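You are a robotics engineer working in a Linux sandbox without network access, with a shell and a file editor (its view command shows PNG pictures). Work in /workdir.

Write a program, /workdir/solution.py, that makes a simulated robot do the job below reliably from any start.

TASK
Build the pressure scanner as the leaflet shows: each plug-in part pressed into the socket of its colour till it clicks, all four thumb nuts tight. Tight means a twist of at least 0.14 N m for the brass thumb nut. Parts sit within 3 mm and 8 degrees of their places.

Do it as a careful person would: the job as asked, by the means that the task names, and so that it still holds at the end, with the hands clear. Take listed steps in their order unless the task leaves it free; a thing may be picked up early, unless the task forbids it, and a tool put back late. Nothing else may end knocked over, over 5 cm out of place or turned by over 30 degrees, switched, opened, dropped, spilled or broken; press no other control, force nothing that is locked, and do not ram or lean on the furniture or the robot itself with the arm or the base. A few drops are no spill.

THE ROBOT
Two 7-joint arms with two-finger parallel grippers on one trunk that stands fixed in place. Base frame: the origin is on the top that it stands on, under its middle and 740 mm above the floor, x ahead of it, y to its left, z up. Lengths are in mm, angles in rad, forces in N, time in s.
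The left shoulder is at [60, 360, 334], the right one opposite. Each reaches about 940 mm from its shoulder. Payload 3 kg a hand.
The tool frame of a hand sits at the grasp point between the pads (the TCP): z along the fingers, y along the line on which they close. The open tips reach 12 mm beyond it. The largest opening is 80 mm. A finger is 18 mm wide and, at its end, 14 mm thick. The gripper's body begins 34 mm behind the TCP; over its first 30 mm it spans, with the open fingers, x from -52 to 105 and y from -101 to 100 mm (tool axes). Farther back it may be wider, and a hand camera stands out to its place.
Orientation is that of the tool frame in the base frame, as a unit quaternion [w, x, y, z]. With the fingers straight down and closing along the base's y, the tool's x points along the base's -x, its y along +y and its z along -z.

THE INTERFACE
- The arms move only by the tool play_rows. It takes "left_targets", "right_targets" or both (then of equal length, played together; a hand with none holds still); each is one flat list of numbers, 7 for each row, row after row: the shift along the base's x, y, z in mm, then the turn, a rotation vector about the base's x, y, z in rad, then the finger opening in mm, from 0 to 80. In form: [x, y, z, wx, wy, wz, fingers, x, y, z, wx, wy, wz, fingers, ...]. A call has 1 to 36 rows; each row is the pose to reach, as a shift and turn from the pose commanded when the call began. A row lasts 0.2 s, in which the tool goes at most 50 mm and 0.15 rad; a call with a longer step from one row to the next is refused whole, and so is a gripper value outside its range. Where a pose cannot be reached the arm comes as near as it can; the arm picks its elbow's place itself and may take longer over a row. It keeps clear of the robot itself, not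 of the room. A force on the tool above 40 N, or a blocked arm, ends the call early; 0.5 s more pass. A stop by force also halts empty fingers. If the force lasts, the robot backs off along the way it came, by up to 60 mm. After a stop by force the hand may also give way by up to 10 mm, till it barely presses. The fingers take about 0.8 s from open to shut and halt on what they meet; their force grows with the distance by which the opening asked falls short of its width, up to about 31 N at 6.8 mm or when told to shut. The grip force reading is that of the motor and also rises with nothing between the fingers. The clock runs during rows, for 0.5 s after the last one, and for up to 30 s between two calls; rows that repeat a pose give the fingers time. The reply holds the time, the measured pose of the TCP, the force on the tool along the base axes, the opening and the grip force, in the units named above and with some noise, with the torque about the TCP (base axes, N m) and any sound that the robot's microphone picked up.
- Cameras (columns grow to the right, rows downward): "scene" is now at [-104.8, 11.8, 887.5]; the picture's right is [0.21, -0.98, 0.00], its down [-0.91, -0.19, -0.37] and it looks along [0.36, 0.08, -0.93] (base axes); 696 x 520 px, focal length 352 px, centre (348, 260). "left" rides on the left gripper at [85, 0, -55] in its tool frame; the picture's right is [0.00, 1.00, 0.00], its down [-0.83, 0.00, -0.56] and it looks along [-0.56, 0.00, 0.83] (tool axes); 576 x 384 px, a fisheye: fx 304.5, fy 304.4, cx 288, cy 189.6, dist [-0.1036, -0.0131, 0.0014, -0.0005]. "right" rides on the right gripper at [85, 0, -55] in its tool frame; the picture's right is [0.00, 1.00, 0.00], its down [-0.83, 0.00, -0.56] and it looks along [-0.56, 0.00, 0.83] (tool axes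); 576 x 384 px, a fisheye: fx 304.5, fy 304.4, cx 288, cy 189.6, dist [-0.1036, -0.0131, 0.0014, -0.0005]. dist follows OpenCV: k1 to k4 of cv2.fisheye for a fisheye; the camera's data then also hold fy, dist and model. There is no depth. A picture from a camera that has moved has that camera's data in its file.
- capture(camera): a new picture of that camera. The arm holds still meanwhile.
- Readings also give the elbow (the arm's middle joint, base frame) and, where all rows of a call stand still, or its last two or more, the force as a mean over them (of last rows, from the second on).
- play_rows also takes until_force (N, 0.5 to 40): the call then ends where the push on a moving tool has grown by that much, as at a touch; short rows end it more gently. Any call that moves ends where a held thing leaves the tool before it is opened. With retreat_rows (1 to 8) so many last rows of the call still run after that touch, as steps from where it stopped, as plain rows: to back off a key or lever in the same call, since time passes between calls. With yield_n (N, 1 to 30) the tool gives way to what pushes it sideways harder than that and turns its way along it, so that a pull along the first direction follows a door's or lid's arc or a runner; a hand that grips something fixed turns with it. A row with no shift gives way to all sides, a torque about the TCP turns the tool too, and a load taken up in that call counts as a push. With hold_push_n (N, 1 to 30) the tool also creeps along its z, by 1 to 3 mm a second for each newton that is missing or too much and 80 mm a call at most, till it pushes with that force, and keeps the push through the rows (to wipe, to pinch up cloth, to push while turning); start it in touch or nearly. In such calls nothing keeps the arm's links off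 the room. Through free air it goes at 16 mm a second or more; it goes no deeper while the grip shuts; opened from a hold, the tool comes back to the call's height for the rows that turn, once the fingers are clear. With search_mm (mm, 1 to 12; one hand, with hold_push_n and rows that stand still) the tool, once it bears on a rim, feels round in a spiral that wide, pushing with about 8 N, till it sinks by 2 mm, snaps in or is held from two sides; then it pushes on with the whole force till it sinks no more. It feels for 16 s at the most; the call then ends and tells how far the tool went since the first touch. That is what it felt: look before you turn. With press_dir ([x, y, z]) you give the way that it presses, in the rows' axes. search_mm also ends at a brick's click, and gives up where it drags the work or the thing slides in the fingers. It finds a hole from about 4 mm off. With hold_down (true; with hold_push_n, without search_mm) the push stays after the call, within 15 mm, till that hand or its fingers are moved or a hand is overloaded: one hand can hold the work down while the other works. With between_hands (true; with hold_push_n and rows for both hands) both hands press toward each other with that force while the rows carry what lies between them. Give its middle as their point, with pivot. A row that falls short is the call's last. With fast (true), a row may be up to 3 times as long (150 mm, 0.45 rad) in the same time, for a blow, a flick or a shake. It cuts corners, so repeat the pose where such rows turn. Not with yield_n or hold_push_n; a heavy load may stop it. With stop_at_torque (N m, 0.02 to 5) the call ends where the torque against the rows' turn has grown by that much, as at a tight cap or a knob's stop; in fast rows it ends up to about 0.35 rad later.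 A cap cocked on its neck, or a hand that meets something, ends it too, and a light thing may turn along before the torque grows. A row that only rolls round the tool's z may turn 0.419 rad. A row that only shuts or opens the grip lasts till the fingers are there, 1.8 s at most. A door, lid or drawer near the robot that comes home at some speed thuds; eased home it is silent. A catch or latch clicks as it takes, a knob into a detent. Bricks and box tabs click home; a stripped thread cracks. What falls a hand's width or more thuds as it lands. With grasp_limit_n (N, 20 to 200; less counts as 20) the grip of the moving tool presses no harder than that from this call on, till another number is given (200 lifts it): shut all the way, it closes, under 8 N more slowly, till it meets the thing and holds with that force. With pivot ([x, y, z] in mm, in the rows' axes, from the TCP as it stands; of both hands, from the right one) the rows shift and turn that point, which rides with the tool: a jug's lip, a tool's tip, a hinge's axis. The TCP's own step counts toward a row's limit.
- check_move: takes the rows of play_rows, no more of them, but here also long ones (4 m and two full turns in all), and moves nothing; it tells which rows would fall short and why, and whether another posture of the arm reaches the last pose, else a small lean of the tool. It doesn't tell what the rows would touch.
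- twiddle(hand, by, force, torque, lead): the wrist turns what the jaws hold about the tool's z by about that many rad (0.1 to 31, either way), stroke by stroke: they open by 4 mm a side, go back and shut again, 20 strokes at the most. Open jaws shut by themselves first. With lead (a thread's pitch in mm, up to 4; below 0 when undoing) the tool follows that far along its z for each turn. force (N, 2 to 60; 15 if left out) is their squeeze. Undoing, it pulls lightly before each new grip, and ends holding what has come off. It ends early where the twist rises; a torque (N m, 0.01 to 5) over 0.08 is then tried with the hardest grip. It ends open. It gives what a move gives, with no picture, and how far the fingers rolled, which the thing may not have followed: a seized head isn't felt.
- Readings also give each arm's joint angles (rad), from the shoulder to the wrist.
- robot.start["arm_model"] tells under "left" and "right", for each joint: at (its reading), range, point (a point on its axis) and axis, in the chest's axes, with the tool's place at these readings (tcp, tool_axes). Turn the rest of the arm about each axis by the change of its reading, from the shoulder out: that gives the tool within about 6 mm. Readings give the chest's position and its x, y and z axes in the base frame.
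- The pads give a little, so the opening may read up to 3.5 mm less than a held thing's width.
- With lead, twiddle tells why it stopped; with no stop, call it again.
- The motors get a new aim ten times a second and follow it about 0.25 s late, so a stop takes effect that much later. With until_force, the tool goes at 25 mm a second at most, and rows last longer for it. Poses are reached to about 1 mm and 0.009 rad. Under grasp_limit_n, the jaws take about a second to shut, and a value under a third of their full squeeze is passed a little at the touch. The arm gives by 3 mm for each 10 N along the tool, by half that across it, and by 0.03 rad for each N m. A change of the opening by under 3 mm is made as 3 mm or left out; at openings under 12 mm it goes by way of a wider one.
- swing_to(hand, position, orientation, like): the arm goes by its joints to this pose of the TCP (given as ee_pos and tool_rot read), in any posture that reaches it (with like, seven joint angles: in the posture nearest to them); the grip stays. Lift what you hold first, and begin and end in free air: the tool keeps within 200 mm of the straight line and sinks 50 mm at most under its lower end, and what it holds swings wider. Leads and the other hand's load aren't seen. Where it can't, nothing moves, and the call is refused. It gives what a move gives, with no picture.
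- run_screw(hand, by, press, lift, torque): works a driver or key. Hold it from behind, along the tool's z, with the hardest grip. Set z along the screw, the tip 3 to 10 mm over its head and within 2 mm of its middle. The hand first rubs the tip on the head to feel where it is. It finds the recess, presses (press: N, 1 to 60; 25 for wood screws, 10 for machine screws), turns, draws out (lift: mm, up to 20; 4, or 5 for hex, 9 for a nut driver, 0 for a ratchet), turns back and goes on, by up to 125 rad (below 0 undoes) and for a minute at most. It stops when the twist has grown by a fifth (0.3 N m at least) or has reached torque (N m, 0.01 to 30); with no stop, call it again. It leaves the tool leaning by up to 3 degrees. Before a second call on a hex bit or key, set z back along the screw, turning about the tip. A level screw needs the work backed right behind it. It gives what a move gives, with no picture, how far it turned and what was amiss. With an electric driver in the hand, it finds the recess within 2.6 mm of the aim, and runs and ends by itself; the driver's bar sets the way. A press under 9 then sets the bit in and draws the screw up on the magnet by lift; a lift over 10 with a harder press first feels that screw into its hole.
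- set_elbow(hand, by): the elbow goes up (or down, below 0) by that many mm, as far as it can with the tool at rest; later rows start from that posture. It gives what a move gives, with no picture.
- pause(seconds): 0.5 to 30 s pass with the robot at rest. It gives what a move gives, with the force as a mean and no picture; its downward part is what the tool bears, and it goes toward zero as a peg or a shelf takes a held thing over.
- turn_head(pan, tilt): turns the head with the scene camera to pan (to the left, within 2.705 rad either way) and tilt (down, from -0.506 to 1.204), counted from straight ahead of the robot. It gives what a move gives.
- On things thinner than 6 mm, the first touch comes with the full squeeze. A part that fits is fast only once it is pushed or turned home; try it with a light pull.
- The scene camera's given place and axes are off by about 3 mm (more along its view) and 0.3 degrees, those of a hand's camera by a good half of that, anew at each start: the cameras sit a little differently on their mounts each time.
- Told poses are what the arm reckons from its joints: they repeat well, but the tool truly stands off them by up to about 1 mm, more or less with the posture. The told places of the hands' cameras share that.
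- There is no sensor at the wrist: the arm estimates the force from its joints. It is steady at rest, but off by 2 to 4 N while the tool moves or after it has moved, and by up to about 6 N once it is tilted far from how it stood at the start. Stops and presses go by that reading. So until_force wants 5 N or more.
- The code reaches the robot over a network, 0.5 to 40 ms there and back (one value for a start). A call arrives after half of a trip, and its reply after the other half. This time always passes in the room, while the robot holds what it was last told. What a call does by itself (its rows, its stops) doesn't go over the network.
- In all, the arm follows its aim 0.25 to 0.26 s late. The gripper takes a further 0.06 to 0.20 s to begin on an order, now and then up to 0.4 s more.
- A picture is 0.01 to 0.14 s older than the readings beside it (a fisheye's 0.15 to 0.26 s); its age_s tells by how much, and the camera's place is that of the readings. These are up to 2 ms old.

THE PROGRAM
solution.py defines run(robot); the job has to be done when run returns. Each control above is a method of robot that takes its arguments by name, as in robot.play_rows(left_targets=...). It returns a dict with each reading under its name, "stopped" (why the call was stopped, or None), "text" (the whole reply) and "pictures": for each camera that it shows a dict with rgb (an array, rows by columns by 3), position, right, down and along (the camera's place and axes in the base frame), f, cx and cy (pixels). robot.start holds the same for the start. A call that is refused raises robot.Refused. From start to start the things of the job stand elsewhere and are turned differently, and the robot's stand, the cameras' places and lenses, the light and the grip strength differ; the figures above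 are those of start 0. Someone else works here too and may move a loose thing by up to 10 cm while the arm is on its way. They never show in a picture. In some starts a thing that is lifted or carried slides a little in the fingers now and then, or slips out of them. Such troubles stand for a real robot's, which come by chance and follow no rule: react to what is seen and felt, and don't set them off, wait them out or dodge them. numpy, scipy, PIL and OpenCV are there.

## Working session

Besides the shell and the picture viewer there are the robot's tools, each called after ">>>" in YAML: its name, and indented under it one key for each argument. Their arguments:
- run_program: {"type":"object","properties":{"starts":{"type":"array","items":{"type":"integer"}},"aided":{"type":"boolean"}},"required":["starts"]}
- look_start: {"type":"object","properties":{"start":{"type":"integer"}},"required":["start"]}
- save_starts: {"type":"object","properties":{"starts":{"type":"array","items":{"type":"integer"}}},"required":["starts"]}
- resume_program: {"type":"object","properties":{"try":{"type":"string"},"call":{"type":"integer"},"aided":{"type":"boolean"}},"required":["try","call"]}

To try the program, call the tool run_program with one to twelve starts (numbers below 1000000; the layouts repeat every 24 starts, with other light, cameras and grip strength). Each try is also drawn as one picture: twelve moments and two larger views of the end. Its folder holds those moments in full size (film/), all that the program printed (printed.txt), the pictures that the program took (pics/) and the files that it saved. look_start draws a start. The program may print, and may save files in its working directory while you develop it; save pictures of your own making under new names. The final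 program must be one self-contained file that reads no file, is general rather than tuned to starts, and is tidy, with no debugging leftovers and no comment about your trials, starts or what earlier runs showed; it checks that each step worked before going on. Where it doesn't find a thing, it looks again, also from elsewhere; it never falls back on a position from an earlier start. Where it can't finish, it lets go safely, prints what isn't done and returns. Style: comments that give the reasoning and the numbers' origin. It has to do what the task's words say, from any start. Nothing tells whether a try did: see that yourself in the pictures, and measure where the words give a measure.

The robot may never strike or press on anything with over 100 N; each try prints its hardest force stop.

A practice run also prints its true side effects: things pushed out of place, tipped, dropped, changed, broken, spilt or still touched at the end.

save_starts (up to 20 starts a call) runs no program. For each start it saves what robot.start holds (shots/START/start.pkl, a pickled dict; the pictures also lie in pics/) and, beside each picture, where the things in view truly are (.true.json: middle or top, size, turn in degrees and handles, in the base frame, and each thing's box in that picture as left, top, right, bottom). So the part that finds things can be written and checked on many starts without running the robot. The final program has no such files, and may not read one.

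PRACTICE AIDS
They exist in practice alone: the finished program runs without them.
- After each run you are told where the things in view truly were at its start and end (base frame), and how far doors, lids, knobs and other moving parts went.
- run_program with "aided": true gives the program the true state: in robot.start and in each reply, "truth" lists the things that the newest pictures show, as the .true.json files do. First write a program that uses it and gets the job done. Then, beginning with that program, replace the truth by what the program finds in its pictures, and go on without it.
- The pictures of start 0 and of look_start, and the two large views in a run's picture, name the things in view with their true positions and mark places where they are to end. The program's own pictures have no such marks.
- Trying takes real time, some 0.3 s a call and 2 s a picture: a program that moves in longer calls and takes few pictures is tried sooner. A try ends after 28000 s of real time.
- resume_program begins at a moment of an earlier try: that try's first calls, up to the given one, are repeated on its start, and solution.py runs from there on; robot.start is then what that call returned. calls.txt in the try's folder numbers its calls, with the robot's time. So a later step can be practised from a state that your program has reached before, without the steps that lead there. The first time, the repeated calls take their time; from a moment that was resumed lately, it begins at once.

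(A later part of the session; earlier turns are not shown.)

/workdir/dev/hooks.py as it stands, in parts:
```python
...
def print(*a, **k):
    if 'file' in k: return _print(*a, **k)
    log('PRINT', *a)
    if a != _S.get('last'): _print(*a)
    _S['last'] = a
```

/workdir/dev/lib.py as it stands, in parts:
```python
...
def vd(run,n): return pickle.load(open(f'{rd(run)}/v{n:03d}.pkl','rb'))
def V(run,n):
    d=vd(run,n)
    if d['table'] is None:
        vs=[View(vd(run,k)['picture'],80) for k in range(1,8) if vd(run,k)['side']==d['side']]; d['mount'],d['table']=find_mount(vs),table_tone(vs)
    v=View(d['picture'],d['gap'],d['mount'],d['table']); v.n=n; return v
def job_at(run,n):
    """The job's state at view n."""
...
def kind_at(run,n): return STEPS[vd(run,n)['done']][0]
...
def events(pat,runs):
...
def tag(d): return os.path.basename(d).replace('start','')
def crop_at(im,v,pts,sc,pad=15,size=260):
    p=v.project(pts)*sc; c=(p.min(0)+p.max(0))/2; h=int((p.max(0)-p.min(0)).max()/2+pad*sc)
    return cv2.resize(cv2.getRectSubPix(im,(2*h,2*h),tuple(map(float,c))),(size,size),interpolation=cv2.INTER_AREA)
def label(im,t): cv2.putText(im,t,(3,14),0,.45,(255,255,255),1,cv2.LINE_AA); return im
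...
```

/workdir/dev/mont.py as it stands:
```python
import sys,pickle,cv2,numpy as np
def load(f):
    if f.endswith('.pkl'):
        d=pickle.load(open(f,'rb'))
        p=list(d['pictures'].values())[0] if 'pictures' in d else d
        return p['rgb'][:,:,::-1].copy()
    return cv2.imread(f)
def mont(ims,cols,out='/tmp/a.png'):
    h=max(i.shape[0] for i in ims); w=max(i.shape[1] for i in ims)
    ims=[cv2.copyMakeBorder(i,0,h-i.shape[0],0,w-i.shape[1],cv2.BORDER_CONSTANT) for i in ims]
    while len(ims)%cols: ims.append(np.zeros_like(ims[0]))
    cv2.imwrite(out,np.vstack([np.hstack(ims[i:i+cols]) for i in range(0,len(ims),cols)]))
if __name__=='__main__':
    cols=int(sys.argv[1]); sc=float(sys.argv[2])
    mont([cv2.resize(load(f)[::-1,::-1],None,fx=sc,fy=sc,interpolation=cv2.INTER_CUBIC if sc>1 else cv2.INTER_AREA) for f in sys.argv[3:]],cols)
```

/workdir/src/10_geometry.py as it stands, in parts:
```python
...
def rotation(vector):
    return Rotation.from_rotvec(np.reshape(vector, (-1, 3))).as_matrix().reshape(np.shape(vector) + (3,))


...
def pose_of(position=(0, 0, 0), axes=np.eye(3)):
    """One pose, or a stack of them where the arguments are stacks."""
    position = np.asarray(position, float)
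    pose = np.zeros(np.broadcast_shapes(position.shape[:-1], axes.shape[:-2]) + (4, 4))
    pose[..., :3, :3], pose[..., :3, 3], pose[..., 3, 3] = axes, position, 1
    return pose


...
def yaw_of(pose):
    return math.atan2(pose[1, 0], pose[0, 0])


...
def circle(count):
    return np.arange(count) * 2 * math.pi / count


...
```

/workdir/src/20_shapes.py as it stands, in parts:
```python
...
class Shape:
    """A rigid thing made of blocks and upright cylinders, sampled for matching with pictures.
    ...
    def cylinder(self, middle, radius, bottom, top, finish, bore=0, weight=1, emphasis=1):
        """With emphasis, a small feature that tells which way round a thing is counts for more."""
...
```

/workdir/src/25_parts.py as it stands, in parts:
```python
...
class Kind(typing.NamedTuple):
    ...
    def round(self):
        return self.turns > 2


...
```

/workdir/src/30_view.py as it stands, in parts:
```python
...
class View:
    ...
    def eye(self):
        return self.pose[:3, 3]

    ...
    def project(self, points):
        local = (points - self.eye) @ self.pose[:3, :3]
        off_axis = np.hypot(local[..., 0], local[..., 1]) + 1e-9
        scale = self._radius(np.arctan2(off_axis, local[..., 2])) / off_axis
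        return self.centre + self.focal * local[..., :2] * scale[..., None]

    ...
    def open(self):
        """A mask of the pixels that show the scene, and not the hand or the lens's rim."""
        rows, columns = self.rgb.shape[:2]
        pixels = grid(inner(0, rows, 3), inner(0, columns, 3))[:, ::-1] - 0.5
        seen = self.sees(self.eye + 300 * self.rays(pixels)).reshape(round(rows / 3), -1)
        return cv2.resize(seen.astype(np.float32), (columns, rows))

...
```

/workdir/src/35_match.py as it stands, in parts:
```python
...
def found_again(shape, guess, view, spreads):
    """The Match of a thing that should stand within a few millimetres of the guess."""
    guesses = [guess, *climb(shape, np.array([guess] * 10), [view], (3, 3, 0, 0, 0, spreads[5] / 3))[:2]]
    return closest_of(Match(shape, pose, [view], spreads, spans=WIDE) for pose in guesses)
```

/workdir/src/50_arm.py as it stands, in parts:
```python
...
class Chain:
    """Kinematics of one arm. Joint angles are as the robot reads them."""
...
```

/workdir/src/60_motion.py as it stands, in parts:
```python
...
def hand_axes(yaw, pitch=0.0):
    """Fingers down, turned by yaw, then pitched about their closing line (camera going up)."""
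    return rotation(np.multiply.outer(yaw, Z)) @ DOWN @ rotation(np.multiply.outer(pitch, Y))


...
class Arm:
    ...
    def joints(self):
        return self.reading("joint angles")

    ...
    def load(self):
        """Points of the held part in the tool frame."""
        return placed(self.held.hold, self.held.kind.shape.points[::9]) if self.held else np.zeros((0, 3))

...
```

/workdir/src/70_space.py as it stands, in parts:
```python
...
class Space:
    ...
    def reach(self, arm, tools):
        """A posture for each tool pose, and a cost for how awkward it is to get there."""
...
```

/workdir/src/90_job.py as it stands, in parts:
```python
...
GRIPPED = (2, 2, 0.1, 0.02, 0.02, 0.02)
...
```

>>> run_program:
  starts: [2,3,9,10,22,15]
  aided: true

```text
start 2: the program ran to its end; ended at 1514 s after 861 calls; force stops 0; side effects: none; picture: runs/035_start2/film.png
truly, at the start (base frame, mm): scanner base middle [280.0, -84.0, 28.0], turned -90.0 degrees; sensor board middle [141.0, 153.0, 15.0], turned 27.0 degrees; logger board middle [375.0, 170.0, 20.0], turned -91.0 degrees; steel spacer middle [103.0, 24.0, 10.0], turned 107.0 degrees; steel spacer middle [293.0, -402.0, 10.0], turned -28.0 degrees; steel spacer middle [178.0, -51.0, 10.0], turned -179.0 degrees; steel spacer middle [100.0, -144.0, 10.0], turned 180.0 degrees; red pressure sensor middle [309.0, -368.0, 9.0], turned -45.0 degrees; yellow pressure sensor middle [373.0, -448.0, 12.0], turned -171.0 degrees; blue pressure sensor middle [374.0, 49.0, 12.0], turned -100.0 degrees; white pressure sensor middle [367.0, -155.0, 12.0], turned -138.0 degrees; controller module middle [424.0, -261.0, 8.0], turned -73.0 degrees; terminal block middle [320.0,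 -219.0, 8.0], turned 165.0 degrees; brass thumb nut middle [313.0, 139.0, 6.0], turned -77.0 degrees; brass thumb nut middle [155.0, -167.0, 6.0], turned -76.0 degrees; brass thumb nut middle [153.0, -265.0, 6.0], turned 60.0 degrees
truly, at the end (base frame, mm): scanner base middle [277.0, -81.0, 28.0], turned -93.0 degrees; sensor board middle [277.0, -81.0, 28.0], turned -93.0 degrees; logger board middle [293.0, -82.0, 49.0], turned -93.0 degrees; steel spacer middle [313.0, -144.0, 33.0], turned -143.0 degrees; steel spacer middle [265.0, -142.0, 33.0], turned -102.0 degrees; red pressure sensor middle [248.0, -31.0, 37.0], turned 87.0 degrees; yellow pressure sensor middle [246.0, -63.0, 37.0], turned -94.0 degrees; blue pressure sensor middle [244.0, -95.0, 37.0], turned -93.0 degrees; white pressure sensor middle [242.0, -127.0, 37.0], turned -93.0 degrees; controller module middle [293.0, -66.0, 58.0], turned -93.0 degrees; terminal block middle [291.0, -106.0, 60.0], turned 86.0 degrees; brass thumb nut middle [320.0, -21.0, 51.0], turned -92.0 degrees; brass thumb nut middle [313.0, -144.0, 51.0], turned -92.0 degrees; brass thumb nut middle [272.0, -18.0, 51.0], turned -92.0 degrees; brass thumb nut middle [265.0, -142.0, 51.0], turned 2.0 degrees
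Trying again: the spacer is no longer where it was.
The pressure scanner is built.

start 3: the program ran to its end; ended at 1182 s after 683 calls; force stops 0; side effects: none; picture: runs/035_start3/film.png
truly, at the start (base frame, mm): scanner base middle [300.0, -75.0, 28.0], turned -159.0 degrees; sensor board middle [139.0, 128.0, 15.0], turned -116.0 degrees; logger board middle [423.0, 216.0, 14.0], turned 9.0 degrees; steel spacer middle [464.0, -347.0, 10.0], turned -60.0 degrees; steel spacer middle [106.0, -165.0, 10.0], turned -78.0 degrees; steel spacer middle [197.0, -186.0, 10.0], turned -14.0 degrees; steel spacer middle [388.0, -326.0, 10.0], turned 32.0 degrees; red pressure sensor middle [473.0, -436.0, 12.0], turned -42.0 degrees; yellow pressure sensor middle [161.0, -220.0, 12.0], turned 176.0 degrees; blue pressure sensor middle [415.0, -381.0, 12.0], turned 20.0 degrees; white pressure sensor middle [71.0, -123.0, 12.0], turned -147.0 degrees; controller module middle [122.0, -89.0, 8.0], turned 51.0 degrees; terminal block middle [157.0, -40.0, 10.0], turned -103.0 degrees; brass thumb nut middle [212.0, 244.0, 6.0], turned -84.0 degrees; brass thumb nut middle [420.0, 38.0, 6.0], turned 64.0 degrees; brass thumb nut middle [318.0, -454.0, 6.0], turned -121.0 degrees
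truly, at the end (base frame, mm): scanner base middle [296.0, -78.0, 28.0], turned -159.0 degrees; sensor board middle [295.0, -78.0, 29.0], turned -158.0 degrees; logger board middle [301.0, -93.0, 49.0], turned -159.0 degrees; steel spacer middle [368.0, -92.0, 33.0], turned -5.0 degrees; steel spacer middle [235.0, -92.0, 33.0], turned -45.0 degrees; steel spacer middle [252.0, -137.0, 33.0], turned -18.0 degrees; steel spacer middle [350.0, -48.0, 33.0], turned -37.0 degrees; red pressure sensor middle [328.0, -31.0, 37.0], turned 21.0 degrees; yellow pressure sensor middle [298.0, -42.0, 37.0], turned -158.0 degrees; blue pressure sensor middle [269.0, -54.0, 37.0], turned 22.0 degrees; white pressure sensor middle [239.0, -66.0, 37.0], turned -159.0 degrees; controller module middle [122.0, -89.0, 8.0], turned 51.0 degrees; terminal block middle [157.0, -40.0, 10.0], turned -103.0 degrees; brass thumb nut middle [252.0, -137.0, 51.0], turned -166.0 degrees; brass thumb nut middle [368.0, -93.0, 51.0], turned 0.0 degrees; brass thumb nut middle [350.0, -48.0, 51.0], turned -41.0 degrees
Trying again: the sensor board is no longer where it was.
Trying again: the arm was stopped on its way.
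Trying again: the logger board slipped out of the fingers.
Trying again: the arm was stopped on its way.
Trying again: the thumb nut is not seen in its place.
Trying again: there is no room for the hand.
Stopped, as there were too many setbacks. Not done: thumb nut, terminal block, controller.

start 9: the program ran to its end; ended at 214 s after 94 calls; force stops 0; side effects: none; picture: runs/035_start9/film.png
truly, at the start (base frame, mm): scanner base middle [291.0, 15.0, 28.0], turned 93.0 degrees; sensor board middle [140.0, 153.0, 15.0], turned -112.0 degrees; logger board middle [423.0, 307.0, 6.0], turned 127.0 degrees; steel spacer middle [139.0, -224.0, 10.0], turned -22.0 degrees; steel spacer middle [337.0, -365.0, 10.0], turned -113.0 degrees; steel spacer middle [432.0, -162.0, 10.0], turned 102.0 degrees; steel spacer middle [431.0, -266.0, 10.0], turned -164.0 degrees; red pressure sensor middle [183.0, -59.0, 12.0], turned 7.0 degrees; yellow pressure sensor middle [116.0, -16.0, 12.0], turned -80.0 degrees; blue pressure sensor middle [370.0, -310.0, 12.0], turned 178.0 degrees; controller module middle [407.0, -89.0, 8.0], turned -9.0 degrees; terminal block middle [400.0, -200.0, 10.0], turned 46.0 degrees; brass thumb nut middle [96.0, -200.0, 6.0], turned 84.0 degrees; brass thumb nut middle [114.0, -162.0, 6.0], turned 13.0 degrees; brass thumb nut middle [414.0, -43.0, 6.0], turned -157.0 degrees; brass thumb nut middle [461.0, -335.0, 6.0], turned 147.0 degrees
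truly, at the end (base frame, mm): scanner base middle [291.0, 15.0, 28.0], turned 93.0 degrees; sensor board middle [291.0, 15.0, 29.0], turned 93.0 degrees; logger board middle [423.0, 307.0, 6.0], turned 127.0 degrees; steel spacer middle [139.0, -224.0, 10.0], turned -22.0 degrees; steel spacer middle [337.0, -365.0, 10.0], turned -113.0 degrees; steel spacer middle [432.0, -162.0, 10.0], turned 102.0 degrees; steel spacer middle [431.0, -266.0, 10.0], turned -164.0 degrees; red pressure sensor middle [183.0, -59.0, 12.0], turned 7.0 degrees; yellow pressure sensor middle [116.0, -16.0, 12.0], turned -80.0 degrees; blue pressure sensor middle [370.0, -310.0, 12.0], turned 178.0 degrees; white pressure sensor middle [76.0, -28.0, 12.0], turned -81.0 degrees; controller module middle [407.0, -89.0, 8.0], turned -9.0 degrees; terminal block middle [400.0, -200.0, 10.0], turned 46.0 degrees; brass thumb nut middle [96.0, -200.0, 6.0], turned 84.0 degrees; brass thumb nut middle [114.0, -162.0, 6.0], turned 13.0 degrees; brass thumb nut middle [414.0, -43.0, 6.0], turned -157.0 degrees
Trying again: no hand can get at the white sensor.
Stopped, as there were too many setbacks. Not done: white sensor, blue sensor, yellow sensor, red sensor, spacer, spacer, spacer, spacer, logger board, thumb nut, thumb nut, thumb nut, thumb nut, terminal block, controller.

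start 10: the program ran to its end; ended at 144 s after 87 calls; force stops 0; side effects: none; picture: runs/035_start10/film.png
truly, at the start (base frame, mm): scanner base middle [314.0, -175.0, 28.0], turned 59.0 degrees; sensor board middle [197.0, 11.0, 19.0], turned -24.0 degrees; logger board middle [495.0, 80.0, 6.0], turned 36.0 degrees; steel spacer middle [439.0, -266.0, 10.0], turned 129.0 degrees; steel spacer middle [375.0, 9.0, 10.0], turned -138.0 degrees; steel spacer middle [139.0, -153.0, 10.0], turned -167.0 degrees; steel spacer middle [403.0, -381.0, 10.0], turned 168.0 degrees; red pressure sensor middle [399.0, -531.0, 12.0], turned 84.0 degrees; yellow pressure sensor middle [311.0, -401.0, 12.0], turned 77.0 degrees; blue pressure sensor middle [294.0, -543.0, 12.0], turned 55.0 degrees; white pressure sensor middle [342.0, -532.0, 12.0], turned 78.0 degrees; controller module middle [28.0, -230.0, 8.0], turned -153.0 degrees; terminal block middle [210.0, -557.0, 10.0], turned -52.0 degrees; brass thumb nut middle [288.0, 172.0, 6.0], turned -10.0 degrees; brass thumb nut middle [290.0, -54.0, 6.0], turned -23.0 degrees; brass thumb nut middle [179.0, -217.0, 6.0], turned 148.0 degrees
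truly, at the end (base frame, mm): scanner base middle [310.0, -173.0, 28.0], turned 58.0 degrees; sensor board middle [310.0, -172.0, 29.0], turned 58.0 degrees; logger board middle [495.0, 80.0, 6.0], turned 36.0 degrees; steel spacer middle [439.0, -266.0, 10.0], turned 129.0 degrees; steel spacer middle [375.0, 9.0, 10.0], turned -138.0 degrees; steel spacer middle [139.0, -153.0, 10.0], turned -167.0 degrees; steel spacer middle [403.0, -381.0, 10.0], turned 168.0 degrees; red pressure sensor middle [399.0, -531.0, 12.0], turned 84.0 degrees; yellow pressure sensor middle [311.0, -401.0, 12.0], turned 77.0 degrees; blue pressure sensor middle [294.0, -543.0, 12.0], turned 55.0 degrees; white pressure sensor middle [342.0, -532.0, 12.0], turned 78.0 degrees; controller module middle [28.0, -230.0, 8.0], turned -153.0 degrees; terminal block middle [210.0, -557.0, 10.0], turned -52.0 degrees; brass thumb nut middle [288.0, 172.0, 6.0], turned -10.0 degrees; brass thumb nut middle [290.0, -54.0, 6.0], turned -23.0 degrees; brass thumb nut middle [179.0, -217.0, 6.0], turned 148.0 degrees
Trying again: the sensor board is not seen in its place.
Trying again: the base is no longer where it was.
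Stopped, as there were too many setbacks. Not done: sensor board, white sensor, blue sensor, yellow sensor, red sensor, spacer, spacer, spacer, spacer, logger board, thumb nut, thumb nut, thumb nut, thumb nut, terminal block, controller.

start 22: the program ran to its end; ended at 371 s after 192 calls; force stops 0; side effects: none; picture: runs/035_start22/film.png
truly, at the start (base frame, mm): scanner base middle [266.0, 104.0, 28.0], turned -83.0 degrees; sensor board middle [256.0, 316.0, 22.0], turned -42.0 degrees; logger board middle [70.0, 205.0, 6.0], turned -119.0 degrees; steel spacer middle [167.0, 128.0, 10.0], turned 140.0 degrees; steel spacer middle [88.0, 78.0, 10.0], turned 23.0 degrees; steel spacer middle [183.0, 161.0, 10.0], turned -9.0 degrees; steel spacer middle [369.0, -53.0, 10.0], turned -44.0 degrees; red pressure sensor middle [269.0, -186.0, 9.0], turned -52.0 degrees; yellow pressure sensor middle [143.0, 43.0, 12.0], turned -10.0 degrees; blue pressure sensor middle [261.0, -167.0, 11.0], turned -161.0 degrees; white pressure sensor middle [126.0, -72.0, 12.0], turned -12.0 degrees; controller module middle [308.0, -55.0, 11.0], turned 55.0 degrees; terminal block middle [70.0, -216.0, 10.0], turned 77.0 degrees; brass thumb nut middle [130.0, 96.0, 6.0], turned -57.0 degrees; brass thumb nut middle [383.0, 134.0, 6.0], turned -43.0 degrees; brass thumb nut middle [69.0, 38.0, 6.0], turned 96.0 degrees
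truly, at the end (base frame, mm): scanner base middle [266.0, 104.0, 28.0], turned -83.0 degrees; sensor board middle [266.0, 104.0, 29.0], turned -83.0 degrees; logger board middle [70.0, 205.0, 6.0], turned -119.0 degrees; steel spacer middle [167.0, 128.0, 10.0], turned 140.0 degrees; steel spacer middle [88.0, 78.0, 10.0], turned 23.0 degrees; steel spacer middle [183.0, 161.0, 10.0], turned -9.0 degrees; steel spacer middle [369.0, -53.0, 10.0], turned -44.0 degrees; red pressure sensor middle [269.0, -186.0, 9.0], turned -52.0 degrees; yellow pressure sensor middle [143.0, 43.0, 12.0], turned -10.0 degrees; blue pressure sensor middle [261.0, -167.0, 11.0], turned -161.0 degrees; white pressure sensor middle [240.0, 52.0, 37.0], turned 97.0 degrees; controller module middle [308.0, -55.0, 11.0], turned 55.0 degrees; terminal block middle [70.0, -216.0, 10.0], turned 77.0 degrees; brass thumb nut middle [130.0, 96.0, 6.0], turned -57.0 degrees; brass thumb nut middle [383.0, 134.0, 6.0], turned -43.0 degrees; brass thumb nut middle [69.0, 38.0, 6.0], turned 96.0 degrees
Trying again: the fingers did not close on the blue sensor.
Trying again: the blue sensor is no longer where it was.
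Trying again: the fingers did not close on the blue sensor.
Stopped, as there were too many setbacks. Not done: blue sensor, yellow sensor, red sensor, spacer, spacer, spacer, spacer, logger board, thumb nut, thumb nut, thumb nut, thumb nut, terminal block, controller.

start 15: the program ran to its end; ended at 448 s after 200 calls; force stops 0; side effects: none; picture: runs/035_start15/film.png
truly, at the start (base frame, mm): scanner base middle [250.0, -30.0, 28.0], turned -90.0 degrees; sensor board middle [94.0, 174.0, 14.0], turned -96.0 degrees; logger board middle [241.0, 300.0, 6.0], turned 173.0 degrees; steel spacer middle [392.0, 11.0, 10.0], turned -22.0 degrees; steel spacer middle [376.0, -179.0, 10.0], turned 49.0 degrees; steel spacer middle [109.0, -81.0, 10.0], turned -37.0 degrees; steel spacer middle [131.0, 45.0, 10.0], turned 143.0 degrees; red pressure sensor middle [-30.0, -204.0, 12.0], turned 76.0 degrees; yellow pressure sensor middle [135.0, -123.0, 12.0], turned 34.0 degrees; blue pressure sensor middle [356.0, -66.0, 12.0], turned 64.0 degrees; white pressure sensor middle [412.0, -357.0, 12.0], turned 78.0 degrees; controller module middle [163.0, -68.0, 8.0], turned 110.0 degrees; terminal block middle [177.0, -153.0, 10.0], turned 139.0 degrees; brass thumb nut middle [44.0, 214.0, 6.0], turned 138.0 degrees; brass thumb nut middle [395.0, -128.0, 6.0], turned 160.0 degrees; brass thumb nut middle [288.0, 98.0, 6.0], turned 143.0 degrees
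truly, at the end (base frame, mm): scanner base middle [250.0, -30.0, 28.0], turned -90.0 degrees; sensor board middle [251.0, -29.0, 29.0], turned -90.0 degrees; logger board middle [241.0, 300.0, 6.0], turned 173.0 degrees; steel spacer middle [392.0, 11.0, 10.0], turned -22.0 degrees; steel spacer middle [376.0, -179.0, 10.0], turned 49.0 degrees; steel spacer middle [109.0, -81.0, 10.0], turned -37.0 degrees; steel spacer middle [131.0, 45.0, 10.0], turned 143.0 degrees; red pressure sensor middle [-30.0, -204.0, 12.0], turned 76.0 degrees; yellow pressure sensor middle [219.0, -13.0, 37.0], turned 90.0 degrees; blue pressure sensor middle [219.0, -45.0, 37.0], turned 90.0 degrees; white pressure sensor middle [218.0, -77.0, 37.0], turned 90.0 degrees; controller module middle [163.0, -68.0, 8.0], turned 110.0 degrees; terminal block middle [177.0, -153.0, 10.0], turned 139.0 degrees; brass thumb nut middle [43.0, 214.0, 6.0], turned 138.0 degrees; brass thumb nut middle [395.0, -128.0, 6.0], turned 160.0 degrees; brass thumb nut middle [288.0, 98.0, 6.0], turned 143.0 degrees
Trying again: there is no free way for the arm.
Trying again: the fingers did not get down round the red sensor.
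Trying again: there is no free way for the arm.
Stopped, as there were too many setbacks. Not done: red sensor, spacer, spacer, spacer, spacer, logger board, thumb nut, thumb nut, thumb nut, thumb nut, terminal block, controller.
```

```bash
cd /workdir; dev/lg 035_10 20 62 | cut -c1-150; dev/lg 035_22 85 135 -g 'fit|GRASP|!!|hover' | cut -c1-150;  dev/lg 035_15 125 200 -g 'fit|GRASP|!!|hover|STOP' | cut -c1-150|head -24; dev/lg 035_3 625 690 | cut -c1-150 | head -30
```

```text
c20 fit base [4, 3, 2] q0.56 e0.68 c0.82 [313.8 -175.9 0. ] yaw 59 tilt 0.1 ERR [-0.3 -0.9 -1. ] tilt 0
c20 fit sensor board [7, 4, 6] q0.50 e0.73 c0.69 [199.5 12.2 8.5] yaw -24 tilt 9.7 ERR [1.4 1.7 -3.2] tilt 10
c20 fit logger board [6, 3, 5] q0.52 e0.72 c0.73 [496. 82.4 -0. ] yaw 36 tilt 0.1 ERR [1. 2.4 -0. ] tilt 0
c20 STEP 0 sensor board (0, 0, 21)
c24 fit sensor board [8, 9] q0.44 e0.77 c0.57 [198.6 13.7 10.6] yaw -24 tilt 9.5 ERR [0.5 3.2 -1.1] tilt 10
c24 GRASP left cost 0.6 square True lay 0.00 open 19.0 [197.9 18.3 25.9] yaw -24 tilt 170.5 room [57.9]
c27 hover f0.56 e0.77 c0.45 [-0.5 -0.4 -0. ] ERR [0.1 2.7 -1.1] tilt 10
c31 grip 13.6 36.5 f0.43 e0.61 c0.41 [-0.1 0.2 -0.2]
c34 hold f0.47 e0.62 c0.51 [0.1 -0. -0.1] 0 | slid f0.51 e0.67 c0.51 [0.2 -0. -0.5] -0 TRUE [-1.8 0.7 -2.8] tilt 0
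c34 work f0.57 e0.68 c0.70 [314.6 -173.7 -1.4] yaw 59 tilt 0.0 ERR [0.6 1.3 -2.4] tilt 0
c36 hold f0.49 e0.62 c0.58 [0.1 -0. -0.1] 0 | slid f0.53 e0.67 c0.59 [0.2 -0.1 -0.5] -0 TRUE [-1.7 0.5 -2.7] tilt 0
c36 insert at [311. -171.5 36.2] yaw 59 tilt 180.0
c38 . play_ l [310.6 -172.7 46.7] F [-1.1 -1.9 1.4] gap 13.6 {'until_force': 8} STOP touch
c41 INSERTED off [-5.3 1.7 -1.5]
c44 seated f0.24 e0.36 c0.33 [0.1 0.7 -1.1] yaw -1 tilt 1.1
c44 !! check_fitted Setback the sensor board is not seen in its place
c44 STEP 0 sensor board (0, 0, 21)
c46 work f0.03 e0.22 c-0.76 [303. -180.7 0.5] yaw 55 tilt 0.0 ERR [-7. -7.7 -0.5] tilt 0
c50 !! see_work Setback the base is no longer where it was
c50 STEP 0 sensor board (0, 0, 21)
c52 work f0.03 e0.29 c-0.78 [313.3 -173.9 -1.5] yaw 58 tilt 0.1 ERR [3.2 -1. -2.5] tilt 0
c56 !! see_work Setback the base is no longer where it was
c56 STEP 0 sensor board (0, 0, 21)
c58 work f0.03 e0.30 c-0.78 [313.2 -173.8 -1.5] yaw 58 tilt 0.1 ERR [3.2 -0.8 -2.5] tilt 0
c62 !! see_work Setback the base is no longer where it was
c62 STEP 0 sensor board (0, 0, 21)
c86 fit blue sensor [25, 26] q0.30 e0.58 c0.52 [257.1 -160.1 -0.7] yaw 20 tilt 45.1 ERR [-1. -1.3 -3. ] tilt 45
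c86 GRASP left cost 7.1 square False lay -0.56 open 26.0 [264.5 -171.4 59.2] yaw 43 tilt 126.8 room [48.6]
c90 hover f0.41 e0.55 c0.50 [-4.2 1.5 -0. ] ERR [-5.2 0.2 -3. ] tilt 45
c94 !! pick Setback the fingers did not close on the blue sensor
c99 fit blue sensor [28, 29] q0.30 e0.61 c0.49 [255.8 -160. -0.1] yaw 20 tilt 46.0 ERR [-2.3 -1.3 -2.6] tilt 45
c99 GRASP left cost 6.9 square False lay 0.47 open 26.0 [262.8 -171.9 57.9] yaw -140 tilt 128.8 room [36.4]
c102 hover f0.37 e0.51 c0.46 [0.7 2. -0. ] ERR [-1.6 0.7 -2.5] tilt 45
c106 !! pick Setback the fingers did not close on the blue sensor
c111 fit blue sensor [31, 32] q0.28 e0.61 c0.47 [255.9 -159.2 0.8] yaw 20 tilt 46.5 ERR [-1.9 -0.6 -1.8] tilt 45
c111 GRASP right cost 6.9 square False lay 0.44 open 26.0 [263.2 -171.2 58.8] yaw -141 tilt 128.3 room [35.7]
c116 hover f0.34 e0.45 c0.49 [2.8 3.6 -0. ] ERR [0.6 3. -1.8] tilt 45
c120 !! pick Setback the fingers did not close on the blue sensor
c127 fit blue sensor [34, 35] q0.26 e0.49 c0.53 [256.7 -157.5 3.4] yaw 19 tilt 47.7 ERR [-1.3 1. 0.6] tilt 45
c127 GRASP left cost 7.3 square False lay -0.20 open 26.0 [262.6 -170.6 58.9] yaw 27 tilt 131.1 room [34.5]
c130 hover f0.31 e0.48 c0.30 [0.3 -2. -0.2] ERR [-0.9 -0.8 0.6] tilt 45
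c134 !! pick Setback the fingers did not close on the blue sensor
c131 !! install Setback there is no free way for the arm
c140 fit red sensor [37, 38] q0.54 e0.74 c0.73 [-29.9 -204.1 -0. ] yaw 75 tilt 0.0 ERR [0.1 -0.1 0.2] tilt 0
c140 GRASP left cost 6.4 square False lay 0.22 open 26.0 [-30.3 -205.4 19.4] yaw 75 tilt 167.4 room [5.2]
c141 !! pick Setback there is no free way for the arm
c143 !! install Setback there is no free way for the arm
c148 fit red sensor [40, 41] q0.53 e0.74 c0.73 [-29.9 -204.3 -0. ] yaw -105 tilt 0.0 ERR [0.1 -0.3 0.2] tilt 0
c148 GRASP left cost 6.4 square False lay 0.22 open 26.0 [-30.3 -205.5 19.4] yaw 75 tilt 167.4 room [5.1]
c153 !! pick Setback there is no free way for the arm
c161 fit red sensor [42, 43] q0.53 e0.71 c0.75 [-29.9 -203.8 -0. ] yaw -105 tilt 0.0 ERR [0.1 0.2 0.2] tilt 0
c161 GRASP right cost 7.7 square False lay 0.86 open 26.0 [-34.3 -202.6 17.4] yaw -15 tilt 130.7 room [5.]
c165 hover f0.76 e0.83 c0.81 [-0.1 -0.6 0. ] ERR [0.1 -0.4 0.2] tilt 0
c168 !! pick Setback the fingers did not get down round the red sensor
c174 fit red sensor [45, 46] q0.52 e0.74 c0.71 [-30.6 -204.5 0. ] yaw -105 tilt 0.0 ERR [-0.6 -0.5 0.3] tilt 0
c174 GRASP left cost 7.7 square False lay 0.86 open 26.0 [-35. -203.3 17.4] yaw -15 tilt 130.7 room [4.7]
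c180 !! pick Setback there is no free way for the arm
c189 fit red sensor [47, 48] q0.56 e0.72 c0.78 [-30. -203.9 -0. ] yaw -105 tilt 0.0 ERR [0. 0.1 0.2] tilt 0
c189 GRASP left cost 6.4 square False lay 0.22 open 26.0 [-30.3 -205.2 19.4] yaw 75 tilt 167.4 room [5.2]
c190 !! pick Setback there is no free way for the arm
c195 fit red sensor [49, 50] q0.53 e0.75 c0.71 [-29.9 -204.3 0. ] yaw 76 tilt 0.0 ERR [0.1 -0.3 0.3] tilt 0
c195 GRASP left cost 7.0 square False lay 0.22 open 23.0 [-30.2 -205.6 19.4] yaw 76 tilt 167.4 room [5.1]
c200 !! pick Setback there is no free way for the arm
c627 fit thumb nut [119, 120] q0.52 e0.61 c0.85 [355.3 -458.5 -0. ] yaw 0 tilt 0.0 ERR [0.3 0.5 -0. ] tilt 180
c627 GRASP right cost 0.0 square True lay 0.00 open 25.5 [355.3 -458.5 18. ] yaw 150 tilt 180.0 room [39.9]
c632 hover f0.38 e0.45 c0.70 [-0.7 0.4 -0. ] ERR [-0.4 1. -0. ] tilt 180
c636 grip 16.4 35.1 f0.42 e0.48 c0.74 [-1.5 -0.2 0. ]
c641 hold f0.42 e0.52 c0.63 [0.2 0.1 -0. ] -0 | slid f0.43 e0.52 c0.63 [0.1 0.1 0.1] -0 TRUE [1.8 -0.5 0.4] tilt 180
c641 work f0.38 e0.52 c0.45 [294.5 -77.1 1.2] yaw -159 tilt 0.2 ERR [-1.4 0.9 0.2] tilt 0
c642 insert at [349.3 -48.7 67.2] yaw -84 tilt 180.0
c644 . play_ r [349.2 -49.2 73.3] F [0.5 -1.4 0.5] gap 16.4 {'until_force': 8} STOP touch
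c645 . play_ r [350.3 -48.2 62.9] F [0.8 -0.9 1.4] gap 16.4 {'hold_push_n': 8, 'search_mm': 4} STOP it sank and bears again, or is held from two sides
c646 INSERTED off [0.9 0.6 -4.3]
c649 seated f0.27 e0.42 c0.28 [-0.2 0.3 -2.1] yaw 0 tilt 0.5
c649 !! check_fitted Setback the thumb nut is not seen in its place
c649 STEP 13 thumb nut [-62. -8. 49.5]
c651 work f0.43 e0.55 c0.53 [294.7 -77.2 0.5] yaw -159 tilt 0.1 ERR [-1.2 0.8 -0.5] tilt 0
c651 seated f0.21 e0.34 c0.22 [-0.1 0.3 -1. ] yaw -0 tilt 0.6
c653 work f0.41 e0.55 c0.50 [294.6 -77.3 0.7] yaw -159 tilt 0.1 ERR [-1.3 0.6 -0.3] tilt 0
c653 seated f0.14 e0.26 c0.06 [0.1 -0.4 2.5] yaw -0 tilt 0.5
c657 fit thumb nut [127, 128] q0.24 e0.39 c0.61 [348. -51.5 46.3] yaw 79 tilt 80.9 ERR [-0.8 2.3 -3.7] tilt 180
c657 fit thumb nut [127, 128] q0.22 e0.38 c0.57 [345.5 -50.8 50.7] yaw 38 tilt 90.0 ERR [0.3 0.9 -0.3] tilt 180
c661 !! install Setback there is no room for the hand
c661 STEP 13 thumb nut [-62. -8. 49.5]
c665 !! install Setback there is no room for the hand
c665 STEP 13 thumb nut [-62. -8. 49.5]
c669 !! install Setback there is no room for the hand
c669 STEP 13 thumb nut [-62. -8. 49.5]
c673 !! install Setback there is no room for the hand
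c673 STEP 13 thumb nut [-62. -8. 49.5]
c677 !! install Setback there is no room for the hand
c677 STEP 13 thumb nut [-62. -8. 49.5]
c681 !! install Setback there is no room for the hand
```

```bash
cd /workdir; cat > /tmp/t.py <<'E'
exec(open('/workdir/dev/lib.py').read())
j=job_at('035_15',38); a=j.space.arms[0]; print(a.chain.low,a.chain.high)
old=Chain.strain
def strain(self,joints):
    q=joints.copy(); q[...,4]=np.clip(q[...,4],-1.69,1.69); s=old(self,q)
    return np.where(np.abs(joints[...,4])<self.high[4]-.15,s,np.inf)
for nm,f in (('old',old),('new',strain)):
    Chain.strain=f
    for p in ((-30,-204),(28,-230),(70,-216),(153,-265),(233,-371),(210,-557),(118,-147),(280,-260)):
        out=[]
        for pitch in (0,.45,-.4):
            T=pose_of([*p,19],hand_axes(circle(24),pitch)); q,c=j.space.reach(a,T); out.append(f'{np.isfinite(c).sum()} {c.min():.1f}')
            if pitch==0: b=q[c.argmin()]
        print(nm,p,out,b)
import json
for s in range(24):
    T={}
    for f in glob.glob(f'/workdir/shots/{s}/pics/*.true.json'):
        J=json.load(open(f)); J=J if isinstance(J,list) else J.get('things',J)
        for t in J:
            if t.get('tilt',0)>100: T[t['name']]=(t['centre'],t['tilt'])
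    if T: print(s,T)
print([(t['centre'],t['tilt']) for n in (1,2) for t in vd('035_3',n)['truth'] if 'nut' in t['name']])
ims=[]
for n in (119,120,121,122,124):
    v=V('035_3',n); t=[t for t in vd('035_3',n)['truth'] if 'nut' in t['name'] and t['tilt']>100]
    if t: im=np.clip(v.rgb[...,::-1],0,255).astype(np.uint8); ims.append(crop_at(im,v,t[0]['centre']+12*np.vstack([np.eye(3),-np.eye(3)]),1,4,240))
for n in range(100,118):
    v=V('035_3',n); t=[t for t in vd('035_3',n)['truth'] if 'nut' in t['name'] and t['tilt']<10 and np.linalg.norm(t['centre']-v.eye)<175 and np.linalg.norm(v.project(np.array([t['centre']]))[0,0]-288)<30]
    if t and len(ims)<10: im=np.clip(v.rgb[...,::-1],0,255).astype(np.uint8); ims.append(crop_at(im,v,t[0]['centre']+12*np.vstack([np.eye(3),-np.eye(3)]),1,4,240))
mont(ims,5)
E
python3 /tmp/t.py
```

```text
[-2.86 -1.73 -2.86  0.1  -2.86 -0.58 -3.65] [2.86 1.73 2.86 3.04 2.86 3.12 2.08]
old (-30, -204) ['0 inf', '0 inf', '0 inf'] [ 2.69  0.42 -0.74  3.22 -0.64 -0.48 -3.7 ]
old (28, -230) ['0 inf', '0 inf', '0 inf'] [ 2.69  0.83 -0.88  3.25 -0.81 -0.9  -3.7 ]
old (70, -216) ['0 inf', '0 inf', '0 inf'] [ 2.61  1.1  -0.98  3.17 -0.97 -1.12 -3.7 ]
old (153, -265) ['0 inf', '0 inf', '0 inf'] [ 2.53  1.96 -0.77  3.06 -0.75 -1.9  -3.7 ]
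old (233, -371) ['0 inf', '0 inf', '0 inf'] [ 2.41  2.58 -0.47  2.84 -0.33 -2.3  -3.7 ]
old (210, -557) ['0 inf', '12 2.0', '12 3.0'] [ 3.06  2.82  0.7   2.61  0.29 -2.35 -3.7 ]
old (118, -147) ['0 inf', '7 3.5', '7 3.7'] [ 2.37  0.94 -1.13  2.96 -1.27 -0.87 -3.7 ]
old (280, -260) ['0 inf', '11 2.2', '12 3.0'] [ 2.14  2.4  -1.05  2.71 -0.77 -2.13 -3.7 ]
new (-30, -204) ['6 6.3', '1 7.5', '1 5.5'] [ 1.89  0.31  0.    2.84 -2.71  0.   -0.11]
new (28, -230) ['0 inf', '0 inf', '2 6.3'] [ 2.69  0.83 -0.88  3.25 -0.81 -0.9  -3.7 ]
new (70, -216) ['0 inf', '0 inf', '4 5.9'] [ 2.61  1.1  -0.98  3.17 -0.97 -1.12 -3.7 ]
new (153, -265) ['0 inf', '0 inf', '5 6.3'] [ 2.53  1.96 -0.77  3.06 -0.75 -1.9  -3.7 ]
new (233, -371) ['10 4.8', '3 5.9', '5 4.8'] [-0.31  0.3   0.02  2.86 -2.71  0.02 -0.19]
new (210, -557) ['24 2.1', '20 2.0', '20 2.9'] [-0.9   0.39 -0.16  2.63 -2.71 -0.14 -0.68]
new (118, -147) ['24 2.2', '15 3.5', '15 3.7'] [ 1.25  0.35 -0.1   2.71 -2.71 -0.09 -0.06]
new (280, -260) ['24 2.0', '20 2.2', '20 2.9'] [ 0.43  0.38 -0.15  2.65 -2.71 -0.13 -0.91]
[([212.0, 244.0, 6.0], 0), ([420.0, 38.0, 6.0], 0), ([318.0, -454.0, 6.0], 0), ([212.0, 244.0, 6.0], 0), ([420.0, 38.0, 6.0], 0), ([318.0, -454.0, 6.0], 0)]
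```

View /tmp/a.png

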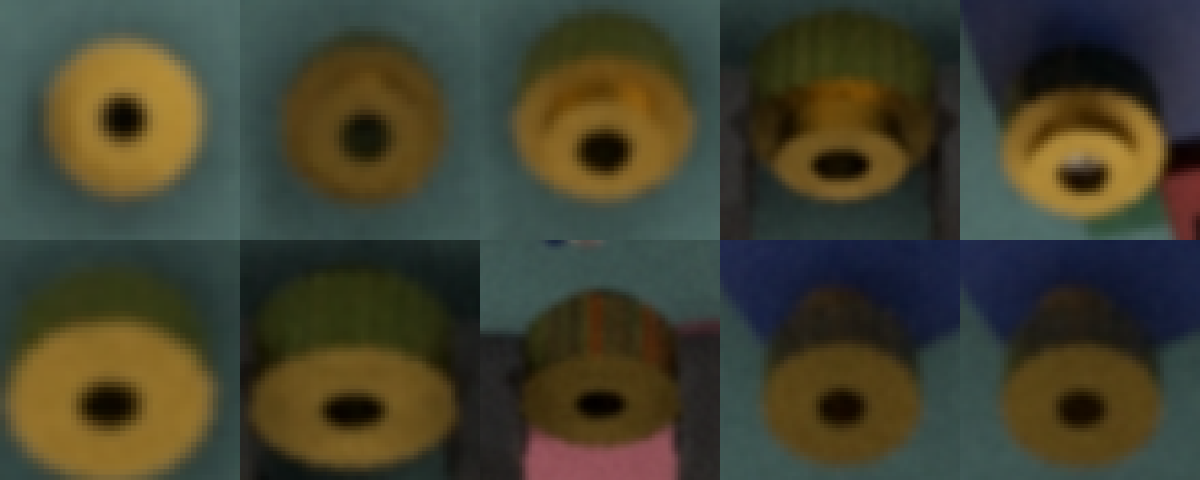

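```bash
cd /workdir; cat > /tmp/t.py <<'E'
exec(open('/workdir/dev/lib.py').read())
last=None
for n in range(1,120):
    t=[(t['centre'],t['tilt']) for t in vd('035_3',n)['truth'] if 'nut' in t['name'] and t['centre'][1]<-350]
    if t and t!=last: print(n,t); last=t
vs=[V('035_3',n) for n in (120,121,122,124)]
cs=[[t for t in vd('035_3',v.n)['truth'] if 'nut' in t['name'] and t['tilt']>100][0]['centre'] for v in vs]
for r in (5,5.5,6,6.5):
    print(r,[round(np.mean([found_again(Shape(1.5).cylinder((0,0),8.85,h,12,'brass',bore=2.55).cylinder((0,0),r,0,h,'brass',bore=2.55),pose_of(np.add(c,6*Z),rotation(math.pi*X)),v,GRIPPED).edges for v,c in zip(vs,cs)]),2).item() for h in (3,3.5,4,4.5,5)])
ims=[]
for nm in ('controller','terminal'):
  k=0
  for run in ('034_7','034_18','034_20','034_23','035_2'):
    for d,n,l in events('  hover|  grip',[run[:3]]):
        if tag(d)==run and nm in kind_at(d,n).name and k<6 and 'hover' in l:
            v=V(d,n); t=[t for t in vd(d,n)['truth'] if nm in t['name']][0]; k+=1
            im=np.clip(v.rgb[...,::-1]*1.4,0,255).astype(np.uint8); ims.append(label(crop_at(im,v,t['centre']+(22 if nm[0]=='c' else 15)*np.vstack([np.eye(3),-np.eye(3)]),1,4,220),f"{(t['yaw']-math.degrees(yaw_of(v.tool)))%360:.0f}"))
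mont(ims,6)
E
python3 /tmp/t.py; dev/lg 035_3 -g '!! [^c]|HEARD (?!snap)' | head -8
```

```text
1 [([318.0, -454.0, 6.0], 0)]
117 [([318.0, -455.0, 6.0], 0)]
118 [([355.0, -459.0, 6.0], 180)]
5 [0.47, 0.51, 0.49, 0.46, 0.42]
5.5 [0.54, 0.55, 0.53, 0.5, 0.47]
6 [0.61, 0.66, 0.64, 0.59, 0.54]
6.5 [0.56, 0.58, 0.57, 0.53, 0.49]
c28 !! pick Setback the sensor board is no longer where it was
c112 !! pick Setback the arm was stopped on its way
c285 !! pick Setback the logger board slipped out of the fingers
c621 !! lay_down Setback the arm was stopped on its way
c661 !! install Setback there is no room for the hand
c665 !! install Setback there is no room for the hand
c669 !! install Setback there is no room for the hand
c673 !! install Setback there is no room for the hand
```

View /tmp/a.png

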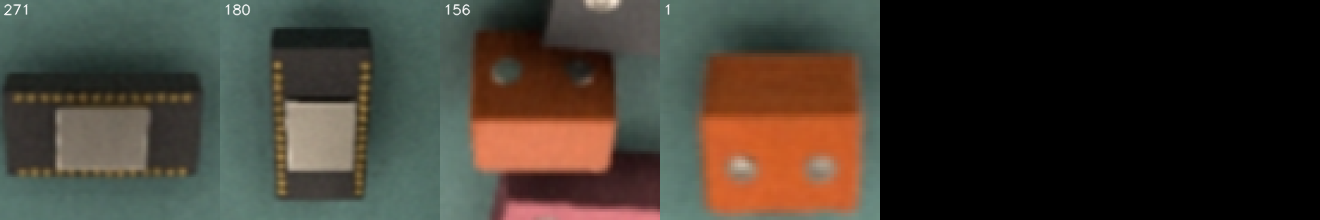

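```bash
cd /workdir; dev/lg 035_3 606 624 -a | cut -c1-170; dev/lg 035_3 108 113 -a | cut -c1-170; dev/lg 035_3 283 286 -a | cut -c1-190; cat dev/t_grasp.py
```

```text
c606 . play_ l [236.8 -92.6 102.3] F [0.6 -0.6 -0.3] gap 23.1
c607 view 113 left [156.4 -59.9 158.8]
c607 seated f0.48 e0.65 c0.48 [1. 0.6 -1.5] yaw 0 tilt 1.3
c607 TIGHT 33:-F27 38:TF28 [252.0, -137.0, 51.0]
c607 DONE thumb nut
c607 STEP 13 thumb nut [-62. -8. 49.5]
c608 . swing l [317. 624.8 466.9] F [0. -1. 0.4] gap 23.1
c609 . swing r [357. -453.5 103.6] F [-0.4 -0.9 2.7] gap 29.0
c610 view 114 right [317.5 -454.4 195.2]
c611 . swing r [375.7 -454.2 68.8] F [0.7 0.4 3.2] gap 29.0
c612 view 115 right [365. -455.4 167.7]
c612 fit thumb nut [114, 115] q0.75 e0.82 c0.93 [317.7 -454.2 0. ] yaw -0 tilt 0.0 ERR [-0.3 -0.2 0. ] tilt 0
c612 GRASP right cost 6.9 square False lay 0.45 open 25.5 [320.2 -454.8 17.4] yaw 165 tilt 154.2 room [42.9]
c613 . play_ r [375.7 -454.3 68.9] F [0.6 0.3 3.2] gap 24.8
c614 . swing r [320.1 -455.5 67.5] F [0.4 -0.6 1.7] gap 24.8
c615 view 116 right [268.8 -443.1 152.2]
c615 hover f0.56 e0.61 c0.81 [0.4 0. -0. ] ERR [0.2 -0.1 0. ] tilt 0
c616 . play_ r [320.6 -454.9 45.7] F [-1. -1.3 1.3] gap 24.8
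c617 . play_ r [320.4 -455.4 17.6] F [0.1 0.2 2.4] gap 24.8 uf
c618 . play_ r [320.3 -455.4 17.5] F [0.1 0.3 2.4] gap 16.1
c619 view 117 right [269.2 -442.6 102.1]
c619 grip 16.1 34.6 f0.44 e0.47 c0.88 [-1.3 -0.3 0.3]
c620 . play_ r [320.1 -455.3 67.8] F [-0.8 -1. -1. ] gap 16.1
c621 . swing r [386.3 -484.4 69.3] F [0.6 -1. 0.7] gap 0.0 STOP stopped (right hand): the held thing left the tool
c621 !! lay_down Setback the arm was stopped on its way
c621 PRINT Trying again: the arm was stopped on its way.
c621 STEP 13 thumb nut [-62. -8. 49.5]
c622 . swing r [426.3 -484.8 106.5] F [-1. -0.6 0.5] gap 0.0
c623 view 118 right [386.4 -485.9 197.7]
c624 . swing r [394.9 -458. 107.1] F [0.8 -1.2 1.2] gap 0.0
c108 . swing l [393. 520.8 465.4] F [-0.3 -0.4 0.3] gap 22.0
c109 . swing l [160.2 -203.3 92.4] F [1. -1. -0.1] gap 22.0
c110 view 32 left [160.3 -271.3 171.6]
c110 fit yellow sensor [31, 32] q0.43 e0.66 c0.66 [161.1 -221.3 -0. ] yaw -4 tilt 0.0 ERR [0.1 -1.3 0.2] tilt 0
c110 GRASP left cost 6.4 square False lay 0.22 open 26.0 [161.2 -220. 19.3] yaw -94 tilt 167.4 room [15.8]
c111 . play_ l [160.2 -203.3 92.2] F [1. -1.1 0. ] gap 26.2
c111 !! call Refused it found no way there; nothing moved
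c112 . play_ l [160.3 -215.2 75.5] F [0.7 -0.7 0.6] gap 26.2
c112 !! pick Setback the arm was stopped on its way
c112 PRINT Trying again: the arm was stopped on its way.
c112 STEP 3 yellow sensor (-16, -32, 24.3)
c113 . swing l [176.9 -184.3 103.7] F [1.9 -1. -0.2] gap 26.2
c283 . play_ l [419.1 215.7 22.9] F [0.4 -0.7 0.6] gap 19.2
c284 view 77 left [332.9 210.3 80.9]
c284 grip 19.2 34.6 f0.44 e0.51 c0.69 [-0.1 -0. 0. ]
c285 . play_ l [418.5 215.5 72.6] F [-0.2 -0.4 -0.2] gap 0.0 STOP the held thing left the tool
c285 !! pick Setback the logger board slipped out of the fingers
c285 PRINT Trying again: the logger board slipped out of the fingers.
c285 STEP 9 logger board (0, 16, 43)
c286 . swing l [455.7 200.3 151.9] F [2. -0.9 -0.1] gap 0.0
exec(open('/workdir/dev/lib.py').read())
def space_of(s):
    st=pickle.load(open(f'/workdir/shots/{s}/start.pkl','rb'))
    class R: start=st
    st['left_joint angles']=st['right_joint angles']=PARKED
    j=Job(R); j.space.things=dict(zip(['leaflet','base','sensor board','logger board'],zip([LEAFLET,BASE.shape,SENSOR_BOARD.shape,LOGGER_BOARD.shape],pickle.load(open(RUNS[s]+'/things.pk','rb')))))
    return j
def job(a):
    s,f=a; vs=[view(g) for g in sorted(glob.glob(f[:-5]+'?.pkl'))]; n=os.path.basename(f); big=n[:4] in('sens','logg'); c=vs[0].eye+(230 if big else 190)*vs[0].pose[:3,2]
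    t=min(raw(f)[0]['truth'],key=lambda t:np.linalg.norm(t['centre']-c)); k=KIND[short(t['name'])]
    m=locate(k,vs,np.array(t['centre'])); j=space_of(s); t0=time.time(); place=[p for kk,p in STEPS if kk.name==k.name][0]
    try: g,arm,q=choose_grasp(j.space,k,m,j.seat(place))
    except Setback as e: print(s,k.name,t['centre'],e); return
    T=m.pose@inverse(g.hold); cl=Clutter(vs,[(k.shape,m.pose),*j.space.things_but('room')]).cost(hands_at(T[None],g.opening))[0]
    o=''
    if not g.square:
        j.lookout.overview=[view(f) for f in sorted(glob.glob(RUNS[s]+'/survey*.pkl'))]; arm.held=g; j.link.readings[arm.side+'_ee_pos']=T[:3,3]
        ts,cs=layings(j.lookout,arm); cs=cs+j.space.reach(arm,ts)[1]; P=ts[cs.argmin()]@g.hold; o=f'lay at {P[:3,3].round()} tilt {np.degrees(np.arccos(min(P[2,2],1))):.0f} low {placed(P,k.shape.points)[:,2].min():.1f} c{cs.min():.1f}'
    if g.cost>0 or cl>0: print(s,k.name,t['centre'],t['tilt'],arm.side,f'cost {g.cost:.1f} sq {g.square} lay {g.pitch:.2f} lean {np.degrees(np.arccos(-T[2,2])):.0f} z {T[2,3]:.0f} clutter {cl:.1f} room {j.space.arm_clearance(arm,q[None])[0]:.0f} {time.time()-t0:.1f}s',o,flush=True)
pmap(job,[(s,f) for s,d in RUNS.items() for f in sorted(glob.glob(d+'/*_a.pkl')) if os.path.basename(f)[:4] not in('scan',)])
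```

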